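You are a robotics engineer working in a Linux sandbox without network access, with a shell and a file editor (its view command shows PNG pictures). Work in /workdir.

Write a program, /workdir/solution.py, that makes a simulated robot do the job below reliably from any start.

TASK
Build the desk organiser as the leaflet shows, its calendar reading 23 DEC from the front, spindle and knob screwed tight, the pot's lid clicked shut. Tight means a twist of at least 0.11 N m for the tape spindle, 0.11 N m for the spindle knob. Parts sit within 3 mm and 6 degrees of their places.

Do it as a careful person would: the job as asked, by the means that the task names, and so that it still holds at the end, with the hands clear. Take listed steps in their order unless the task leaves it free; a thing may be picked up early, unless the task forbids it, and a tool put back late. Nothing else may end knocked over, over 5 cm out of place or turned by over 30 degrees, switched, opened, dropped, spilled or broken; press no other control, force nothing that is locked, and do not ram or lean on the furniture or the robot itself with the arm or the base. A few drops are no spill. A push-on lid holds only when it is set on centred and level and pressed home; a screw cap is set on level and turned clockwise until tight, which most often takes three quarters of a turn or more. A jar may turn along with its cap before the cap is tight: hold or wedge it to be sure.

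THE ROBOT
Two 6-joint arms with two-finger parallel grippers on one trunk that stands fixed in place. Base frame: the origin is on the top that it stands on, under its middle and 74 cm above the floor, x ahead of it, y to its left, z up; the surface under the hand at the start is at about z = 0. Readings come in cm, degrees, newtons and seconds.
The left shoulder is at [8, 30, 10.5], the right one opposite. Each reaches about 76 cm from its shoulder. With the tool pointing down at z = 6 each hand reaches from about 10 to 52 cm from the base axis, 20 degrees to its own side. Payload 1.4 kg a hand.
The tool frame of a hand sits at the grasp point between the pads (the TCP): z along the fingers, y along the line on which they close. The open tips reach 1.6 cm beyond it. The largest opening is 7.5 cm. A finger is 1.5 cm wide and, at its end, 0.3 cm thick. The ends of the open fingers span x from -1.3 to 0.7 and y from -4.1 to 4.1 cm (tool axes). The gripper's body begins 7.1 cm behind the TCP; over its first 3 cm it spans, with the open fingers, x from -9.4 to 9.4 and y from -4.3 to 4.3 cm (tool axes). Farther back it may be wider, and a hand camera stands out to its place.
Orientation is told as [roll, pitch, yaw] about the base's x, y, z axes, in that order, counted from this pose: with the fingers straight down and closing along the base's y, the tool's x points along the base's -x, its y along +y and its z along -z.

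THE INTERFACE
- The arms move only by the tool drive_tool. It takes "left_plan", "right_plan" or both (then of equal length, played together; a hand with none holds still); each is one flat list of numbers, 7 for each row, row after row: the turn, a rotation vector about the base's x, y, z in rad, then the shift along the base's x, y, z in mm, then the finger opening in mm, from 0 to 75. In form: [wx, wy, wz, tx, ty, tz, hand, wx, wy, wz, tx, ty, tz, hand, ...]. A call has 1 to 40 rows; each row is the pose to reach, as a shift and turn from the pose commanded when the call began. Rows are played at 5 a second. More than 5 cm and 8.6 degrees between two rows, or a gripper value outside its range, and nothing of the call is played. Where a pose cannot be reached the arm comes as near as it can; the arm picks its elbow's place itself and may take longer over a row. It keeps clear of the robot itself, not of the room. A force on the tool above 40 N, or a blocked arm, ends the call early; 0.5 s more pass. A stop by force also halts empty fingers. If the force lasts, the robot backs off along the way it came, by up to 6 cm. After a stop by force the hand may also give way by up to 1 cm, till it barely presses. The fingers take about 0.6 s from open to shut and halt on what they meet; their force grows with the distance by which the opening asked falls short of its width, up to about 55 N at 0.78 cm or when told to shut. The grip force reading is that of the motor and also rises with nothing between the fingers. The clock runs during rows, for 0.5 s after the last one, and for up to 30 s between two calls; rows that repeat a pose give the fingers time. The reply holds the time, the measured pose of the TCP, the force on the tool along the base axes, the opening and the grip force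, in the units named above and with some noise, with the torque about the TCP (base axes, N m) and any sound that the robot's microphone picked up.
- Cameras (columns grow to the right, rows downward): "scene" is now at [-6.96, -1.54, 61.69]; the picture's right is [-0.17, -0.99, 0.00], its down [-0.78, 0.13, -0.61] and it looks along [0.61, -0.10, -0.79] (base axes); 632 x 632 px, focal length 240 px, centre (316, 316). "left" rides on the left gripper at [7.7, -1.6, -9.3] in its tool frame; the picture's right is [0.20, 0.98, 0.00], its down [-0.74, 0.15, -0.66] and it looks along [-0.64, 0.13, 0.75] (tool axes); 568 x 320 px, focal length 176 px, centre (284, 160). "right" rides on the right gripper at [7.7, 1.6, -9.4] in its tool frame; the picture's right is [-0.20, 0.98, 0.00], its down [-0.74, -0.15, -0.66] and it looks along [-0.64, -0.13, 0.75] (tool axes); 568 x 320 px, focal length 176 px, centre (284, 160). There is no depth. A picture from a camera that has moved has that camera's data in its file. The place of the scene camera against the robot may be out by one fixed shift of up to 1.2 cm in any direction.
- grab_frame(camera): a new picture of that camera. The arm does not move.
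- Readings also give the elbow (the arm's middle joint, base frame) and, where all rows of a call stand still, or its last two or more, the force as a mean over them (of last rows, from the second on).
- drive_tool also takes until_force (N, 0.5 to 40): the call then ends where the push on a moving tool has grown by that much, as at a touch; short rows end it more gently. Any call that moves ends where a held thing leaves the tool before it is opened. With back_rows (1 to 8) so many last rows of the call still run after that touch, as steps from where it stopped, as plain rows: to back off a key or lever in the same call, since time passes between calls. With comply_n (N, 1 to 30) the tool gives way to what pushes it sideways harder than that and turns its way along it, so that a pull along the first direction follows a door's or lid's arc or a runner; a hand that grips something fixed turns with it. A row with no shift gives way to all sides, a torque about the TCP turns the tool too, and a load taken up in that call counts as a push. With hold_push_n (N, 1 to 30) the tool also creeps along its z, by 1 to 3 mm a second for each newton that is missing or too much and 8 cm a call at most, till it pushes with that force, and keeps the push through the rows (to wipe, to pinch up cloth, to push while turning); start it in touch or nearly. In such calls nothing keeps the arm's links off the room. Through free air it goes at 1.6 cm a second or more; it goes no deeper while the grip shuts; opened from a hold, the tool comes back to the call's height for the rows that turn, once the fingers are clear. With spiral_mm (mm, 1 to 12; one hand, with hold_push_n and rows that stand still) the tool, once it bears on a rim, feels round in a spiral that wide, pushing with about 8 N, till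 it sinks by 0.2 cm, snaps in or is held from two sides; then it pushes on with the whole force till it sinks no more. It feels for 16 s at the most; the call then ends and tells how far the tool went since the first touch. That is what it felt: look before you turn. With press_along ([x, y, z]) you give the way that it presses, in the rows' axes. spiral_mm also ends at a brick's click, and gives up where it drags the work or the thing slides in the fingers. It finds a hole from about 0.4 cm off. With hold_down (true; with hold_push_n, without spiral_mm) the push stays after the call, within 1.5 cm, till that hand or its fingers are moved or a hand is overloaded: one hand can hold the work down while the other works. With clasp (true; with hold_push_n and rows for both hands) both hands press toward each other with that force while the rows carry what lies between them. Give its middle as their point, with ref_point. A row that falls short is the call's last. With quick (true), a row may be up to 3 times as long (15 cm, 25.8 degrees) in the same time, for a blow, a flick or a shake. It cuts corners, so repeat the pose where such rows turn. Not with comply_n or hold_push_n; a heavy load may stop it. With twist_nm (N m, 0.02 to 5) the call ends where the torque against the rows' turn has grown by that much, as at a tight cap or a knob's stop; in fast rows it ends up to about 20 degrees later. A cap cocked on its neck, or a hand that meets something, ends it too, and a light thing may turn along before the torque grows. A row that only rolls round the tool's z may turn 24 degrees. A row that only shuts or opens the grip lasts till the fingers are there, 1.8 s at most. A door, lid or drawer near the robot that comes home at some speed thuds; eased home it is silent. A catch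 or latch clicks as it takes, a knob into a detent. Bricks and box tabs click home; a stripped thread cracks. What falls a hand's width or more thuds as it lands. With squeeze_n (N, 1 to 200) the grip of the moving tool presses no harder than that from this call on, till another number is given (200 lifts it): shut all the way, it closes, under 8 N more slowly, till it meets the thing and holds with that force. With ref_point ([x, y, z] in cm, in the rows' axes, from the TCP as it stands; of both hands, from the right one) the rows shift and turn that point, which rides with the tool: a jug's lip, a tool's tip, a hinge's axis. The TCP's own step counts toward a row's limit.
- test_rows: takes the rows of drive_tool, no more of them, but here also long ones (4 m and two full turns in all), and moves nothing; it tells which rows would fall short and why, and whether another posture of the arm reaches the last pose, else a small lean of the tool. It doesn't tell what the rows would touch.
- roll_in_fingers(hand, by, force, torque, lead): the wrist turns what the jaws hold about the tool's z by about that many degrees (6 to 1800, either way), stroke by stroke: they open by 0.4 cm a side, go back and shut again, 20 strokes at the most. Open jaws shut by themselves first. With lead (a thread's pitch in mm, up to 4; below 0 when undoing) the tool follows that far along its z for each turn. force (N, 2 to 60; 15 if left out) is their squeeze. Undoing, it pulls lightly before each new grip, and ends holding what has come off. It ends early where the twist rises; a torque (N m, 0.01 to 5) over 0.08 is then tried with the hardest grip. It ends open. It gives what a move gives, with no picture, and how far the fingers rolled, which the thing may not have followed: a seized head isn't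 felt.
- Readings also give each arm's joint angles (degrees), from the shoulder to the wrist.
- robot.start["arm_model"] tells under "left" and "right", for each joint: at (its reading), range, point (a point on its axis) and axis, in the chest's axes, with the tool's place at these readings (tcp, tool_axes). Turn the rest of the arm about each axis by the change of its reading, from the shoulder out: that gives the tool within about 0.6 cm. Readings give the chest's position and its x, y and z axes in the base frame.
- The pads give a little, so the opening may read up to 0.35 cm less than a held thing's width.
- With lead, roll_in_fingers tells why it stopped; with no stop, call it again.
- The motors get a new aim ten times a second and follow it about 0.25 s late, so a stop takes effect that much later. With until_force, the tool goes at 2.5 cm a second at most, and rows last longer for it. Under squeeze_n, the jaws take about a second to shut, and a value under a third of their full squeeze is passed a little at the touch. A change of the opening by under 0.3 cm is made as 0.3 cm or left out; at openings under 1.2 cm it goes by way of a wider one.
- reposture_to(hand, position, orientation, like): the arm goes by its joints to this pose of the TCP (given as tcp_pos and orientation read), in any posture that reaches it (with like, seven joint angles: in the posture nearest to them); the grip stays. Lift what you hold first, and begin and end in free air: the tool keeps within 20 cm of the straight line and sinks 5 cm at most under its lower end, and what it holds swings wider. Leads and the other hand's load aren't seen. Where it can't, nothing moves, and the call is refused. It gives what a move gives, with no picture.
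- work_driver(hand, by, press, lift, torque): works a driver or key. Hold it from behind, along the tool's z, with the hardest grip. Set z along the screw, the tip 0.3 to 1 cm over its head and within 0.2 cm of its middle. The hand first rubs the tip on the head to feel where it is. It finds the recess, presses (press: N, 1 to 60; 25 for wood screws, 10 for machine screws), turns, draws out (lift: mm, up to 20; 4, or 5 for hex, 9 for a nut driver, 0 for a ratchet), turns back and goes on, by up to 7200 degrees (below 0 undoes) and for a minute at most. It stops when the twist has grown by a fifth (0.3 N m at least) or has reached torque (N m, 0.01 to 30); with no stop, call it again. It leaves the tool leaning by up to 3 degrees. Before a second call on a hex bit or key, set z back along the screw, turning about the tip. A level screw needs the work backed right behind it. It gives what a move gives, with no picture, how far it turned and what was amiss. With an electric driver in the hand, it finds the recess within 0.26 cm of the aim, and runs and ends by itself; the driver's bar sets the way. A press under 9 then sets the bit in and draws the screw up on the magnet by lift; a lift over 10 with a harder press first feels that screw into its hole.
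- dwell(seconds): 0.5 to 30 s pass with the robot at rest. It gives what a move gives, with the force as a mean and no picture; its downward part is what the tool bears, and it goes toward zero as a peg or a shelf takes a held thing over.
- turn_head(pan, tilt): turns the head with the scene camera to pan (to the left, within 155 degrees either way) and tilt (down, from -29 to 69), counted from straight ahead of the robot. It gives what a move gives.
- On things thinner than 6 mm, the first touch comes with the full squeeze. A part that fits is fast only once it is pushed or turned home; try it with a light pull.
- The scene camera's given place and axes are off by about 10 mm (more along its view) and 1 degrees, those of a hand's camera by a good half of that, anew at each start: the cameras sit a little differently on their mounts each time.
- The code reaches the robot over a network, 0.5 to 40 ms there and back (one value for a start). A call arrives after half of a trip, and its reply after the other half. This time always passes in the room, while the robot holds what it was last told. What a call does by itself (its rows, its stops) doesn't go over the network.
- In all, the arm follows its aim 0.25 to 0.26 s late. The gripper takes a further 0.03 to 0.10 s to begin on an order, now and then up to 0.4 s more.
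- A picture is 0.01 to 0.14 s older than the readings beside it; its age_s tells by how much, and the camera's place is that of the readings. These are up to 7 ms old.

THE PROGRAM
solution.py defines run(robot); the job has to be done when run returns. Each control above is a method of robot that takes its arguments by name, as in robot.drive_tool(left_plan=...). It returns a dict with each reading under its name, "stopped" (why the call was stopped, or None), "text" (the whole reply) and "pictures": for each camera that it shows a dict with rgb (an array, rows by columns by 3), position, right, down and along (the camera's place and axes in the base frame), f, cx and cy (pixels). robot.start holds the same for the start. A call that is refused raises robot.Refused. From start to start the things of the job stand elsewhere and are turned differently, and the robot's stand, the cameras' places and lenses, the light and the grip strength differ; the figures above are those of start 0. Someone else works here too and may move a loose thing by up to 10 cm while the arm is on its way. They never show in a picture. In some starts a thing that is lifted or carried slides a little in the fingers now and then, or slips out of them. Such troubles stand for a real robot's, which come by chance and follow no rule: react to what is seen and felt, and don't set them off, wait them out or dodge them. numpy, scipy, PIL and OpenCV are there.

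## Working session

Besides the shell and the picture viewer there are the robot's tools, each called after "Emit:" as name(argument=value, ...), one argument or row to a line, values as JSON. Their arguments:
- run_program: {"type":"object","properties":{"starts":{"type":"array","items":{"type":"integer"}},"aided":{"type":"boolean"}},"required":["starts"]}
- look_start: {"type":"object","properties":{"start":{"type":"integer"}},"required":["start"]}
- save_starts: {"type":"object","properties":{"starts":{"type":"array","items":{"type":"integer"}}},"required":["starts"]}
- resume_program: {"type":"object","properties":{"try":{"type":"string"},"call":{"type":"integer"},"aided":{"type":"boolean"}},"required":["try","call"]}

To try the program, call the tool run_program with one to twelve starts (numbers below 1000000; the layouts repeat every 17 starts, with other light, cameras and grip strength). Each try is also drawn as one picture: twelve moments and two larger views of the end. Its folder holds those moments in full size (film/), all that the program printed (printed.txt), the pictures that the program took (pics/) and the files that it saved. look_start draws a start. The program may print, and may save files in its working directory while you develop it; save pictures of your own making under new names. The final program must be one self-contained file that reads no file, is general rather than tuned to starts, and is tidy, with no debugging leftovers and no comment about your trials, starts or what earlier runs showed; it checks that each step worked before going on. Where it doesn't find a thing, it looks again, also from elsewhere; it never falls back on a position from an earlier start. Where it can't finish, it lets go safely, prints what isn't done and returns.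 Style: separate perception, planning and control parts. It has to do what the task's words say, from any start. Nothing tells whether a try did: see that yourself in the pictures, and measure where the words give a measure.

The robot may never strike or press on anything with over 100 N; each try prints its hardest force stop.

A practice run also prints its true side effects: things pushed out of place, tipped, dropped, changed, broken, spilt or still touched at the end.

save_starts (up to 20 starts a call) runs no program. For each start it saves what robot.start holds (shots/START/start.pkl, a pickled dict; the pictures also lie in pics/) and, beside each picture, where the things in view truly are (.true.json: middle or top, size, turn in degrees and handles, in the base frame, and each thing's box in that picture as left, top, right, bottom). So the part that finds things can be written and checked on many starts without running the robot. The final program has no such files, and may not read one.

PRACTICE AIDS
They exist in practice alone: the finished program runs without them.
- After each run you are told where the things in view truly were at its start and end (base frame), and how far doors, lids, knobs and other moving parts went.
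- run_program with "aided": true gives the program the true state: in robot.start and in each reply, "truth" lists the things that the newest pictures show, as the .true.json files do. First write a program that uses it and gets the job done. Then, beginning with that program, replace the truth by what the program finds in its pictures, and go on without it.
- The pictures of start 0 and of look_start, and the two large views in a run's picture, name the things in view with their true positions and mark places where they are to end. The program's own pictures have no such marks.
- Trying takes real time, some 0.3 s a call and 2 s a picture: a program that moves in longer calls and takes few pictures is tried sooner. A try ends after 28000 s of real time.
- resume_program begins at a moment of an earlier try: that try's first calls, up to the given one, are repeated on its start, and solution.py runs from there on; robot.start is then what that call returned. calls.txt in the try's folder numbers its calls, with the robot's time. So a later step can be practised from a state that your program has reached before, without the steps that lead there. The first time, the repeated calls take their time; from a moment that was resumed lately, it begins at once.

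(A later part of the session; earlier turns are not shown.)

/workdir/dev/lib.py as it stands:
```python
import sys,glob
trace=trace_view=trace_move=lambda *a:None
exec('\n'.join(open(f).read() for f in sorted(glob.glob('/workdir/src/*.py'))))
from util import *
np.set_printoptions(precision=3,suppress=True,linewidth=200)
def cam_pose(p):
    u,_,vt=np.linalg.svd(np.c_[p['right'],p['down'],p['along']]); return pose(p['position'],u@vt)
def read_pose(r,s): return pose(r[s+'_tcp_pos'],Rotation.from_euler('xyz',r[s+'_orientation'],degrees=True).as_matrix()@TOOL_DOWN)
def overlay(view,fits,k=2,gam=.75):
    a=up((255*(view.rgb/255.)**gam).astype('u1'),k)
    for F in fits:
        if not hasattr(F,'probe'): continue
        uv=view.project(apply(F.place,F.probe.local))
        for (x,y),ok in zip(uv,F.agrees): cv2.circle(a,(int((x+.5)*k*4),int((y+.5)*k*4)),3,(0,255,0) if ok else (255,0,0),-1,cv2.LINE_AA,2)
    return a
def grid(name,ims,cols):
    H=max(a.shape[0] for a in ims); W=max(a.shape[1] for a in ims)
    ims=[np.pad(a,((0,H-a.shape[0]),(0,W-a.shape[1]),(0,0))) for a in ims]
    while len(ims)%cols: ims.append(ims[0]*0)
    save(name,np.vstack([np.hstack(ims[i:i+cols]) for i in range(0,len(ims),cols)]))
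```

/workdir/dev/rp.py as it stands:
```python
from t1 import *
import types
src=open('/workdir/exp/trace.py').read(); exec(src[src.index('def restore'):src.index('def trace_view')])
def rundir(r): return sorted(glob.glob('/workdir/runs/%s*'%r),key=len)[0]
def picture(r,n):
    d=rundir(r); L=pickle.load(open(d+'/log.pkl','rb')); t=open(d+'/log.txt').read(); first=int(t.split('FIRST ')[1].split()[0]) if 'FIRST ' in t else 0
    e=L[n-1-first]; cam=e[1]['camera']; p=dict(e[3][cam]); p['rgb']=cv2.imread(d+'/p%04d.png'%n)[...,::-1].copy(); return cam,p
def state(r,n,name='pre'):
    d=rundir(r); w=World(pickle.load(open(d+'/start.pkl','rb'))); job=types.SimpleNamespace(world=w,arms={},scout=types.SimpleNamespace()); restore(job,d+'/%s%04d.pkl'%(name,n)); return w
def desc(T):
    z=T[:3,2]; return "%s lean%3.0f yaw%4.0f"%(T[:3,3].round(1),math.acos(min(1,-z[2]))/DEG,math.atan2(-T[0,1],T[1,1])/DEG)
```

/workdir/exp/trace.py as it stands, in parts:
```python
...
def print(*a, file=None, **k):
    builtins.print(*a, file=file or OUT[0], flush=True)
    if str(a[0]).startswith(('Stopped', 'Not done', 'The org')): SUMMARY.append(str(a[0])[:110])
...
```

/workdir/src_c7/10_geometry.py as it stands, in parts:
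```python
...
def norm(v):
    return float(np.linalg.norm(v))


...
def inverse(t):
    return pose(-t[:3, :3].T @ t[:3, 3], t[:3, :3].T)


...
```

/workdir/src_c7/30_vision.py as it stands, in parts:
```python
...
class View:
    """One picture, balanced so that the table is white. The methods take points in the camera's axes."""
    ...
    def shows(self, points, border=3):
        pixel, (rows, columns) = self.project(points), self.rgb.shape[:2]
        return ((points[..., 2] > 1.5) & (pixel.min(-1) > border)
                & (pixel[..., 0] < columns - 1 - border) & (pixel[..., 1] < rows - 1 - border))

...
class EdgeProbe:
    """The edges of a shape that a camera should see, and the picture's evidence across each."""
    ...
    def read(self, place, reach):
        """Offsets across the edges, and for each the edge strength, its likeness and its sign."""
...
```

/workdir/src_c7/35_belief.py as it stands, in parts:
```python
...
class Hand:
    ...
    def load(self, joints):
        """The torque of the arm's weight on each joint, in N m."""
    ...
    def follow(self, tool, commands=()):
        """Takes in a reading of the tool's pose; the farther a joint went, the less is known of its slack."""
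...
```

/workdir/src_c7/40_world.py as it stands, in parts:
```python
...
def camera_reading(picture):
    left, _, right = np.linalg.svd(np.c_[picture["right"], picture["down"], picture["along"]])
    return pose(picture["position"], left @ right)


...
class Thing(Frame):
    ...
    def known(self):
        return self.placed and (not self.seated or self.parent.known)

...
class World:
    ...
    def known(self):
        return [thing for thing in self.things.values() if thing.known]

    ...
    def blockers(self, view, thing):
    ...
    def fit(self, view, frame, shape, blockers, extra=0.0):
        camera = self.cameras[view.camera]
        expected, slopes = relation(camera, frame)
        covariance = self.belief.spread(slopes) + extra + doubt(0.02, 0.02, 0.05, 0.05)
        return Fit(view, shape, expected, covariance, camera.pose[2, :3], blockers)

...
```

```bash
cd /workdir/dev; cat > g8.py <<'E'
from rp import *
import t1
np.set_printoptions(precision=2,suppress=True,linewidth=200)
G=EdgeProbe.nearest.__globals__
P_={'b':None,'t':None}
def nearest(self, place, spread):
    offsets, strength, likeness, darkening = self.read(place, math.ceil(2 * spread + 1))
    left, middle, right = strength[:, :-2], strength[:, 1:-1], strength[:, 2:]
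    merit = ((middle > left) & (middle >= right)) * likeness[:, 1:-1]
    rank = merit * np.sqrt(middle) * np.exp(-0.5 * (offsets[1:-1] / spread) ** 2)
    at = np.arange(len(merit)), rank.argmax(1)
    curve = np.minimum(left[at] - 2 * middle[at] + right[at], -1e-9)
    fine = np.clip(0.5 * (left[at] - right[at]) / curve, -0.5, 0.5) * self.STEP
    self.blur = self.STEP * math.sqrt((merit[at] @ middle[at] + 1e-9) / (merit[at] @ -curve + 1e-9))
    return offsets[1:-1][at[1]] + fine - P_['b'](self.blur) * darkening[:, 1:-1][at], merit[at]
EdgeProbe.nearest=nearest
V={'old':lambda s:.2,'sq':lambda s:.2*(s/1.0)**2,'lin':lambda s:.6*s-.38}
for run in sys.argv[1:]:
    d=rundir(run); F=sorted(glob.glob(d+'/pre*.pkl')); out=collections.defaultdict(list)
    L=pickle.load(open(d+'/log.pkl','rb'))
    for f in F[4::6]:
        n=int(f[-8:-4]); cam=L[n-1][1]['camera']
        if cam!='right': continue
        p=dict(L[n-1][3][cam]); p['rgb']=cv2.imread(d+'/p%04d.png'%n)[...,::-1].copy()
        w=state(run,n); v=View(cam,p,w.whites[cam]); w.hands[cam].follow(camera_reading(p)@inverse(w.mounts[cam]))
        for t in w.known():
            if t.fixture and t is not w.base or not (t.sure or t.fixture): continue
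            P=inverse(w.cameras[cam].pose)@t.pose
            if not v.shows(P[None,:3,3])[0] or norm(P[:3,3])>30: continue
            b=w.blockers(v,t)
            for k,fn in V.items():
                P_['b']=fn; g=w.fit(v,t,t.shape,b)
                if g.length<100: break
                _,m=g.probe.nearest(g.place,1.0); s=g.probe.blur; q=lambda tol: g.probe.length@((abs(g.misses)<tol)&(m>.12))/g.length
                out[k,t.fixture].append((s,g.quality,q(.8*max(1,s)),q(max(.8,s)),np.median(abs(g.misses))))
    for k,A in out.items():
        A=np.array(A); print(run,k,len(A),'blur',np.percentile(A[:,0],(10,50,90)),'q50',np.median(A[:,1:4],0),'q10',np.percentile(A[:,1:4],10,0),'mad %.3f'%A[:,4].mean(),flush=True)
E
OMP_NUM_THREADS=1 python3 g8.py 023_start98 023_start44 > /tmp/a1 & OMP_NUM_THREADS=1 python3 g8.py 020_start48 023_start37 > /tmp/a2; wait; cat /tmp/a1 /tmp/a2
```

```text
023_start98 ('old', True) 12 blur [1.01 1.08 1.15] q50 [0.9 0.9 0.9] q10 [0.73 0.73 0.78] mad 0.180
023_start98 ('sq', True) 12 blur [1.01 1.07 1.15] q50 [0.89 0.89 0.9 ] q10 [0.73 0.73 0.78] mad 0.178
023_start98 ('lin', True) 12 blur [1.01 1.07 1.13] q50 [0.89 0.9  0.9 ] q10 [0.74 0.73 0.78] mad 0.175
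023_start98 ('old', False) 72 blur [1.03 1.15 1.22] q50 [0.84 0.86 0.9 ] q10 [0.69 0.7  0.77] mad 0.254
023_start98 ('sq', False) 72 blur [1.04 1.14 1.22] q50 [0.85 0.86 0.9 ] q10 [0.69 0.7  0.77] mad 0.246
023_start98 ('lin', False) 72 blur [1.03 1.14 1.22] q50 [0.85 0.87 0.9 ] q10 [0.68 0.7  0.78] mad 0.243
023_start44 ('old', True) 15 blur [0.6  0.62 0.63] q50 [0.99 0.99 0.99] q10 [0.95 0.95 0.95] mad 0.141
023_start44 ('sq', True) 15 blur [0.6  0.61 0.63] q50 [0.99 0.99 0.99] q10 [0.95 0.95 0.95] mad 0.111
023_start44 ('lin', True) 15 blur [0.6  0.61 0.63] q50 [0.99 0.99 0.99] q10 [0.94 0.94 0.94] mad 0.110
023_start44 ('old', False) 80 blur [0.59 0.63 0.68] q50 [0.94 0.94 0.94] q10 [0.8 0.8 0.8] mad 0.206
023_start44 ('sq', False) 80 blur [0.59 0.63 0.68] q50 [0.95 0.95 0.95] q10 [0.79 0.79 0.79] mad 0.197
023_start44 ('lin', False) 80 blur [0.6  0.63 0.68] q50 [0.95 0.95 0.95] q10 [0.8 0.8 0.8] mad 0.201
020_start48 ('old', False) 86 blur [1.03 1.12 1.23] q50 [0.85 0.87 0.91] q10 [0.67 0.72 0.8 ] mad 0.271
020_start48 ('sq', False) 86 blur [1.03 1.13 1.22] q50 [0.85 0.87 0.91] q10 [0.67 0.71 0.81] mad 0.263
020_start48 ('lin', False) 86 blur [1.03 1.13 1.24] q50 [0.85 0.87 0.91] q10 [0.7  0.71 0.8 ] mad 0.260
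020_start48 ('old', True) 10 blur [1.   1.09 1.13] q50 [0.94 0.94 0.95] q10 [0.87 0.87 0.87] mad 0.140
020_start48 ('sq', True) 10 blur [1.   1.08 1.13] q50 [0.94 0.94 0.95] q10 [0.87 0.87 0.87] mad 0.138
020_start48 ('lin', True) 10 blur [1.   1.08 1.11] q50 [0.94 0.94 0.95] q10 [0.87 0.87 0.87] mad 0.134
023_start37 ('old', True) 10 blur [0.78 0.84 0.86] q50 [0.99 0.99 0.99] q10 [0.94 0.94 0.94] mad 0.125
023_start37 ('sq', True) 10 blur [0.79 0.84 0.86] q50 [0.98 0.98 0.99] q10 [0.94 0.94 0.94] mad 0.123
023_start37 ('lin', True) 10 blur [0.78 0.84 0.86] q50 [0.98 0.98 0.99] q10 [0.94 0.94 0.94] mad 0.124
023_start37 ('old', False) 71 blur [0.81 0.86 0.93] q50 [0.89 0.89 0.91] q10 [0.79 0.79 0.79] mad 0.233
023_start37 ('sq', False) 71 blur [0.82 0.86 0.93] q50 [0.88 0.88 0.9 ] q10 [0.78 0.78 0.79] mad 0.239
023_start37 ('lin', False) 71 blur [0.81 0.86 0.93] q50 [0.89 0.88 0.9 ] q10 [0.77 0.77 0.79] mad 0.242
```

```bash
cd /workdir; ls; wc -l src/*.py; cat mk.sh; cat b.sh; diff -r src src_c7 && echo same
```

```text
__pycache__
b.sh
dev
exp
mk.sh
pics
runs
shots
solution.py
src
src_c3
src_c4
src_c5
src_c6
src_c7
start0
v
    11 src/00_head.py
   165 src/10_geometry.py
   109 src/20_shapes.py
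    45 src/24_gripper.py
   182 src/25_kit.py
   257 src/30_vision.py
   190 src/35_belief.py
   479 src/40_world.py
   180 src/50_routes.py
   191 src/55_moves.py
   148 src/60_arm.py
   439 src/70_job.py
  2396 total
#!/bin/bash
# usage: mk.sh ['python lines appended']  -> development build of solution.py
cd /workdir; ./b.sh src/*.py exp/trace.py; printf '%s\n' "$1" >> solution.py; python3 -m py_compile solution.py
#!/bin/bash
# usage: b.sh files... -> solution.py
cd /workdir; : > solution.py; first=1
for f in "$@"; do [ $first = 1 ] || printf '\n\n' >> solution.py; first=0; cat $f >> solution.py; done
python3 -m py_compile solution.py
same
```

```bash
cd /workdir; cat src/00_head.py src/10_geometry.py src/20_shapes.py src/24_gripper.py
```

```text
import collections
import functools
import itertools
import math

import cv2
import numpy as np
from scipy import ndimage
from scipy.sparse.csgraph import dijkstra
from scipy.spatial import ConvexHull
from scipy.spatial.transform import Rotation
# ---------------------------------------------------------------------------
# Geometry (cm and radians; poses are 4 x 4 matrices)
# ---------------------------------------------------------------------------

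DEG = math.pi / 180
X, Y, Z = np.eye(3)
TOOL_DOWN = np.diag([-1.0, 1.0, -1.0])


def unit(v):
    v = np.asarray(v, float)
    return v / np.maximum(np.linalg.norm(v, axis=-1, keepdims=True), 1e-12)


def norm(v):
    return float(np.linalg.norm(v))


def rot(vector):
    return cv2.Rodrigues(np.asarray(vector, float))[0]


def rotvec(matrix):
    return Rotation.from_matrix(matrix[:3, :3]).as_rotvec()


def rot_about(axis, angle):
    i, j = (axis + 1) % 3, (axis + 2) % 3
    r = np.zeros(np.shape(angle) + (3, 3))
    r[..., axis, axis] = 1
    r[..., i, i] = r[..., j, j] = np.cos(angle)
    r[..., j, i] = np.sin(angle)
    r[..., i, j] = -r[..., j, i]
    return r


rot_x, rot_y, rot_z = (functools.partial(rot_about, axis) for axis in range(3))


def rot_between(a, b):
    """The shortest turn that takes direction a to direction b."""
    axis = np.cross(unit(a), unit(b))
    return rot(unit(axis) * math.atan2(norm(axis), unit(a) @ unit(b)))


def pose(position=(0, 0, 0), rotation=np.eye(3)):
    t = np.zeros(np.broadcast_shapes(np.shape(position)[:-1], rotation.shape[:-2]) + (4, 4))
    t[..., :3, :3], t[..., :3, 3], t[..., 3, 3] = rotation, position, 1
    return t


def inverse(t):
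    return pose(-t[:3, :3].T @ t[:3, 3], t[:3, :3].T)


def apply(t, points):
    return np.asarray(points, float) @ t[:3, :3].T + t[:3, 3]


def apply_each(poses, points):
    return points @ poses[:, :3, :3].swapaxes(1, 2) + poses[:, None, :3, 3]


def shifted(t, shift):
    return pose(t[..., :3, 3] + shift, t[..., :3, :3])


def turned(t, rotation, about):
    """Pose t turned about a point."""
    return pose(about + rotation @ (t[:3, 3] - about), rotation @ t[:3, :3])


def nudged(t, step):
    """Pose t moved by a shift and a turn, both in its own axes."""
    return t @ pose(step[:3], rot(step[3:]))


def difference(a, b):
    """The step that nudges pose a into pose b."""
    d = inverse(a) @ b
    return np.r_[d[:3, 3], rotvec(d)]


def adjoint(t):
    """Carries a nudge of pose t over to the axes that t is given in."""
    r = t[:3, :3]
    return np.block([[r, np.cross(np.eye(3), t[:3, 3]) @ r], [0 * r, r]])


def between(a, b, share):
    return nudged(a, share * difference(a, b))


def yaw_of(t):
    return math.atan2(t[1, 0], t[0, 0])


def wrap(angle, period=2 * math.pi):
    return (angle + period / 2) % period - period / 2


def angle_between(a, b):
    return math.acos(float(np.clip(unit(a) @ unit(b), -1, 1)))


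def hand_pose(position, yaw=0.0, lean=0.0):
    """A tool pose; lean swings the fingers from straight down toward the heading."""
    return pose(position, rot_z(yaw) @ rot_y(-lean) @ TOOL_DOWN)


class Chain:
    """Kinematics of one arm: turret, shoulder, elbow, wrist pitch, wrist yaw and roll."""

    SHOULDER = np.array([2.0, 0.0, 10.49])
    UPPER, FORE, WRIST = 26.4, 25.22, 7.4
    TOOL = np.array([4.4, 0.0, 16.634])
    BEND = 13.77 * DEG
    LOW = np.array([-120, -60, 32, -87, -70, -117]) * DEG
    HIGH = np.array([120, 100, 160, 87.5, 70, 117]) * DEG

    def __init__(self, foot):
        self.foot = np.array([foot[0], foot[1], 0.0])
        self.low, self.high = self.LOW, self.HIGH

    def allow_for(self, offsets):
        """Narrows the ranges, which hold for the readings as well as for the true angles."""
        self.low, self.high = self.LOW - np.minimum(offsets, 0), self.HIGH - np.maximum(offsets, 0)

    def frames(self, joints):
        """Points on the six joint axes, the axes, and the tool pose."""
        q = np.moveaxis(joints, -1, 0)
        turret = rot_z(q[0])
        shoulder = self.foot + turret @ self.SHOULDER
        elbow = shoulder + turret @ rot_y(q[1]) @ Z * self.UPPER
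        wrist = elbow + turret @ rot_y(q[1] + q[2] - self.BEND) @ Z * self.FORE
        pitched = turret @ rot_y(q[1] + q[2] + q[3])
        centre = wrist + pitched @ Z * self.WRIST
        rotation = pitched @ rot_x(q[4]) @ rot_z(q[5])
        side = turret @ Y
        points = np.stack([self.foot + 0 * side, shoulder, elbow, wrist, centre, centre], -2)
        axes = np.stack([turret @ Z, side, side, side, pitched @ X, rotation @ Z], -2)
        return points, axes, pose(centre + rotation @ self.TOOL, rotation)

    def forward(self, joints):
        return self.frames(joints)[2]

    def solve(self, tool):
        """Joint angles for a tool pose; beyond its length the arm is stretched."""
        x, y, z = np.moveaxis(tool[..., :3, 3] - tool[..., :3, :3] @ self.TOOL - self.foot, -1, 0)
        turret = np.arctan2(y, x)
        r = rot_z(-turret) @ tool[..., :3, :3]
        pitch = np.arctan2(r[..., 0, 2], r[..., 2, 2]) % (2 * math.pi)
        out = np.hypot(x, y) - self.SHOULDER[0] - self.WRIST * np.sin(pitch)
        up = z - self.SHOULDER[2] - self.WRIST * np.cos(pitch)
        cosine = (out ** 2 + up ** 2 - self.UPPER ** 2 - self.FORE ** 2) / (2 * self.UPPER * self.FORE)
        bend = np.arccos(np.clip(cosine, -1, 1))
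        shoulder = np.arctan2(out, up) - np.arctan2(self.FORE * np.sin(bend), self.UPPER + self.FORE * np.cos(bend))
        elbow = bend + self.BEND
        return np.stack([turret, shoulder, elbow, pitch - shoulder - elbow,
                         -np.arcsin(np.clip(r[..., 1, 2], -1, 1)), np.arctan2(r[..., 1, 0], r[..., 1, 1])], -1)

    def margin(self, joints):
        """How far the nearest joint is from its end; below zero when out of reach.
        A nearly straight elbow adds little to the reach, so its last degrees count less."""
        return np.minimum((joints - self.low) / (1, 1, 3, 1, 1, 1), self.high - joints).min(-1)
# ---------------------------------------------------------------------------
# Shapes: convex solids, and the edges by which a camera can locate them
# ---------------------------------------------------------------------------

UNSEEN, OUTLINE, SHADE = 0, 1, 2


def edge_rows(start, end, face_a, face_b, alone, both, step=0.25, trim=0.1):
    """Samples along one edge: point, tangent, the normals of its two faces, and how
    it looks when one of the faces is in view (alone) or both are."""
    start, end = np.asarray(start, float), np.asarray(end, float)
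    length = norm(end - start)
    trim = trim if length > 1 else 0
    count = max(1, round((length - 2 * trim) / step))
    along = trim + (length - 2 * trim) * (np.arange(count) + 0.5) / count
    tangent = (end - start) / length
    rest = np.r_[tangent, face_a, face_b, alone, both, (length - 2 * trim) / count]
    return np.c_[start + along[:, None] * tangent, np.tile(rest, (count, 1))]


def rim_edges(polygon, z, alone, both, up=1, step=0.25):
    """The rim of a hole in a level face; the polygon runs anticlockwise."""
    corners = np.c_[polygon, np.full(len(polygon), z)]
    return np.vstack([edge_rows(a, b, up * Z, unit(np.cross(Z, b - a)), alone, both, step)
                      for a, b in zip(corners, np.roll(corners, -1, axis=0))])


def circle(radius, centre=(0, 0), sides=32):
    angles = 2 * math.pi * np.arange(sides) / sides
    return np.c_[np.cos(angles), np.sin(angles)] * radius + centre


def rectangle(length, width, centre=(0, 0)):
    return np.array([[-1, -1], [1, -1], [1, 1], [-1, 1]]) * [length / 2, width / 2] + centre


class Solid:
    """The convex hull of some corners."""

    def __init__(self, corners):
        self.hull = ConvexHull(np.asarray(corners, float))
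        self.corners = self.hull.points[self.hull.vertices]
        _, first = np.unique(self.hull.equations.round(4) + 0.0, axis=0, return_index=True)
        self.planes = self.hull.equations[first]
        self.centre = (self.corners.min(0) + self.corners.max(0)) / 2
        self.radius = np.linalg.norm(self.corners - self.centre, axis=1).max()

    def edges(self, step=0.25):
        hull, rows = self.hull, []
        for face, neighbours in enumerate(hull.neighbors):
            for corner, other in enumerate(neighbours):
                a, b = hull.equations[face, :3], hull.equations[other, :3]
                if other > face and a @ b < 0.9999:
                    ends = hull.points[np.delete(hull.simplices[face], corner)]
                    rows.append(edge_rows(*ends, a, b, OUTLINE, SHADE if a @ b < 0.75 else UNSEEN, step))
        return np.vstack(rows)

    def surface(self, step):
        """Points spread over the faces."""
        rows = [self.corners]
        for plane in self.planes:
            face = self.corners[abs(self.corners @ plane[:3] + plane[3]) < 1e-3]
            count = math.ceil(np.linalg.norm(face - face[0], axis=1).max() / step * 2)
            u, v = (np.array(np.triu_indices(count + 1)) / count)[..., None]
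            points = np.vstack([face[0] + u * (a - face[0]) + (1 - v) * (b - face[0])
                                for a, b in itertools.combinations(face[1:], 2)])
            rows.append(points[np.unique((points / step).round(), axis=0, return_index=True)[1]])
        points = np.vstack(rows)
        return points[np.unique((points / min(step / 2.5, 0.25 + step / 8)).round(), axis=0, return_index=True)[1]]

    def distance(self, points):
        """Below zero inside; outside it is never more than the true distance."""
        return (points @ self.planes[:, :3].T + self.planes[:, 3]).max(-1)

    def hides(self, eye, points, margin):
        """Which sight lines from the eye to the points pass through the grown solid."""
        outside = self.planes[:, :3] @ eye + self.planes[:, 3] - margin
        rate = (points - eye) @ self.planes[:, :3].T
        crossing = -outside / np.where(abs(rate) < 1e-9, 1e-9, rate)
        enter = np.where(rate < 0, crossing, 0).max(1)
        return enter < np.where(rate >= 0, crossing, 1).min(1)


def prism(polygon, low, high):
    return Solid([(x, y, z) for x, y in polygon for z in (low, high)])


def turned_solid(*profile):
    """A round solid from pairs of radius and height."""
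    return Solid([(x, y, z) for radius, z in profile for x, y in circle(radius)])


def box(low, high):
    return Solid(list(itertools.product(*zip(low, high))))


class Shape:
    """A rigid thing of one colour: its solids and its edges."""

    def __init__(self, colour, solids, marks=(), plain=(), step=0.25, edges=None):
        self.colour = colour
        self.solids = list(solids) + list(plain)
        self.edges = np.vstack([s.edges(step) for s in solids] + list(marks)) if edges is None else edges
        self.corners = np.vstack([s.corners for s in self.solids] or [self.edges[:, :3]])
        self.size = np.ptp(self.corners, axis=0)
        self.radius = np.linalg.norm(self.corners, axis=1).max()

    def distance(self, points):
        return np.min([s.distance(points) for s in self.solids], axis=0)
# ---------------------------------------------------------------------------
# The gripper, in the tool's axes
# ---------------------------------------------------------------------------

WIDEST = 7.5
# Sections of a finger: z, the x of its belly, and its thickness. Its back lies at x = 0.7.
FINGER = np.array([(1.6, -0.55, 0.28), (0.8, -1.24, 0.42), (-0.5, -2.22, 0.65), (-1.2, -2.7, 0.8),
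                   (-2.0, -3.24, 1.13), (-3.4, -4.5, 1.71), (-4.3, -5.9, 2.1), (-4.9, -7.3, 2.33),
                   (-5.3, -9.3, 2.45), (-7.1, -9.3, 2.45)])


def finger_solid(first, last, side):
    return Solid([(x, side * y, z) for z, belly, thickness in FINGER[first:last + 1]
                  for x in (belly, 0.7) for y in (0, thickness)])


FINGER_SOLIDS = [(side, finger_solid(*span, side)) for side in (1, -1) for span in ((0, 3), (3, 7), (7, 9))]
RAIL = box((-9.4, -4.3, -9.3), (0.7, 4.3, -7.1))
CARRIAGE = box((-9.4, -4.3, -7.1), (0.7, 4.3, -6.2))
MOTOR = prism(circle(3.0, (-4.4, 0), 12), -19.0, -9.3)
CAMERA_ARM = Solid([(x, side * y, z) for side in (1, -1) for x, y, z in
                    ((0.7, 2.5, -9.3), (0.7, 2.5, -13.5), (7.0, 3.2, -8.6), (9.6, 3.2, -8.2), (10.2, 3.2, -12.5))])
# The corners of the gripper's side view: fingertip, heel and camera.
GRIPPER_PROFILE = np.array([(0.7, 0, 1.6), (-0.55, 0, 1.6), (-9.3, 0, -5.3), (9.9, 0, -7.9)])


def finger_shape(opening):
    """The fingers' edges as the hand's own camera sees them."""
    rows = []
    for side in (1, -1):
        def at(x, y, z):
            return x, side * (y + opening / 2), z
        for a, b in ((at(0.7, 0.3, 1.45), at(0.7, 0.74, -1.0)), (at(0.7, 0.88, -1.4), at(0.7, 2.29, -4.8))):
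            rows.append(edge_rows(a, b, X, side * Y, OUTLINE, UNSEEN, trim=0))
        belly = [at(-0.64, 0, 1.45), at(-1.24, 0, 0.8), at(-2.22, 0, -0.5), at(-3.24, 0, -2.0)]
        for a, b in zip(belly, belly[1:]):
            rows.append(edge_rows(a, b, -side * Y, unit((-1, 0, 0.7)), OUTLINE, UNSEEN, trim=0))
        rows.append(edge_rows(at(0.7, 0, 1.6), at(0.7, 0.16, 1.6), X, Z, OUTLINE, UNSEEN))
    return Shape("black", [], edges=np.vstack(rows))


def gripper_solids(opening):
    """The gripper's solids, each with its pose in the tool's axes."""
    fingers = [(solid, pose(side * opening / 2 * Y)) for side, solid in FINGER_SOLIDS]
    return fingers + [(solid, np.eye(4)) for solid in (CARRIAGE, RAIL, MOTOR)]
```

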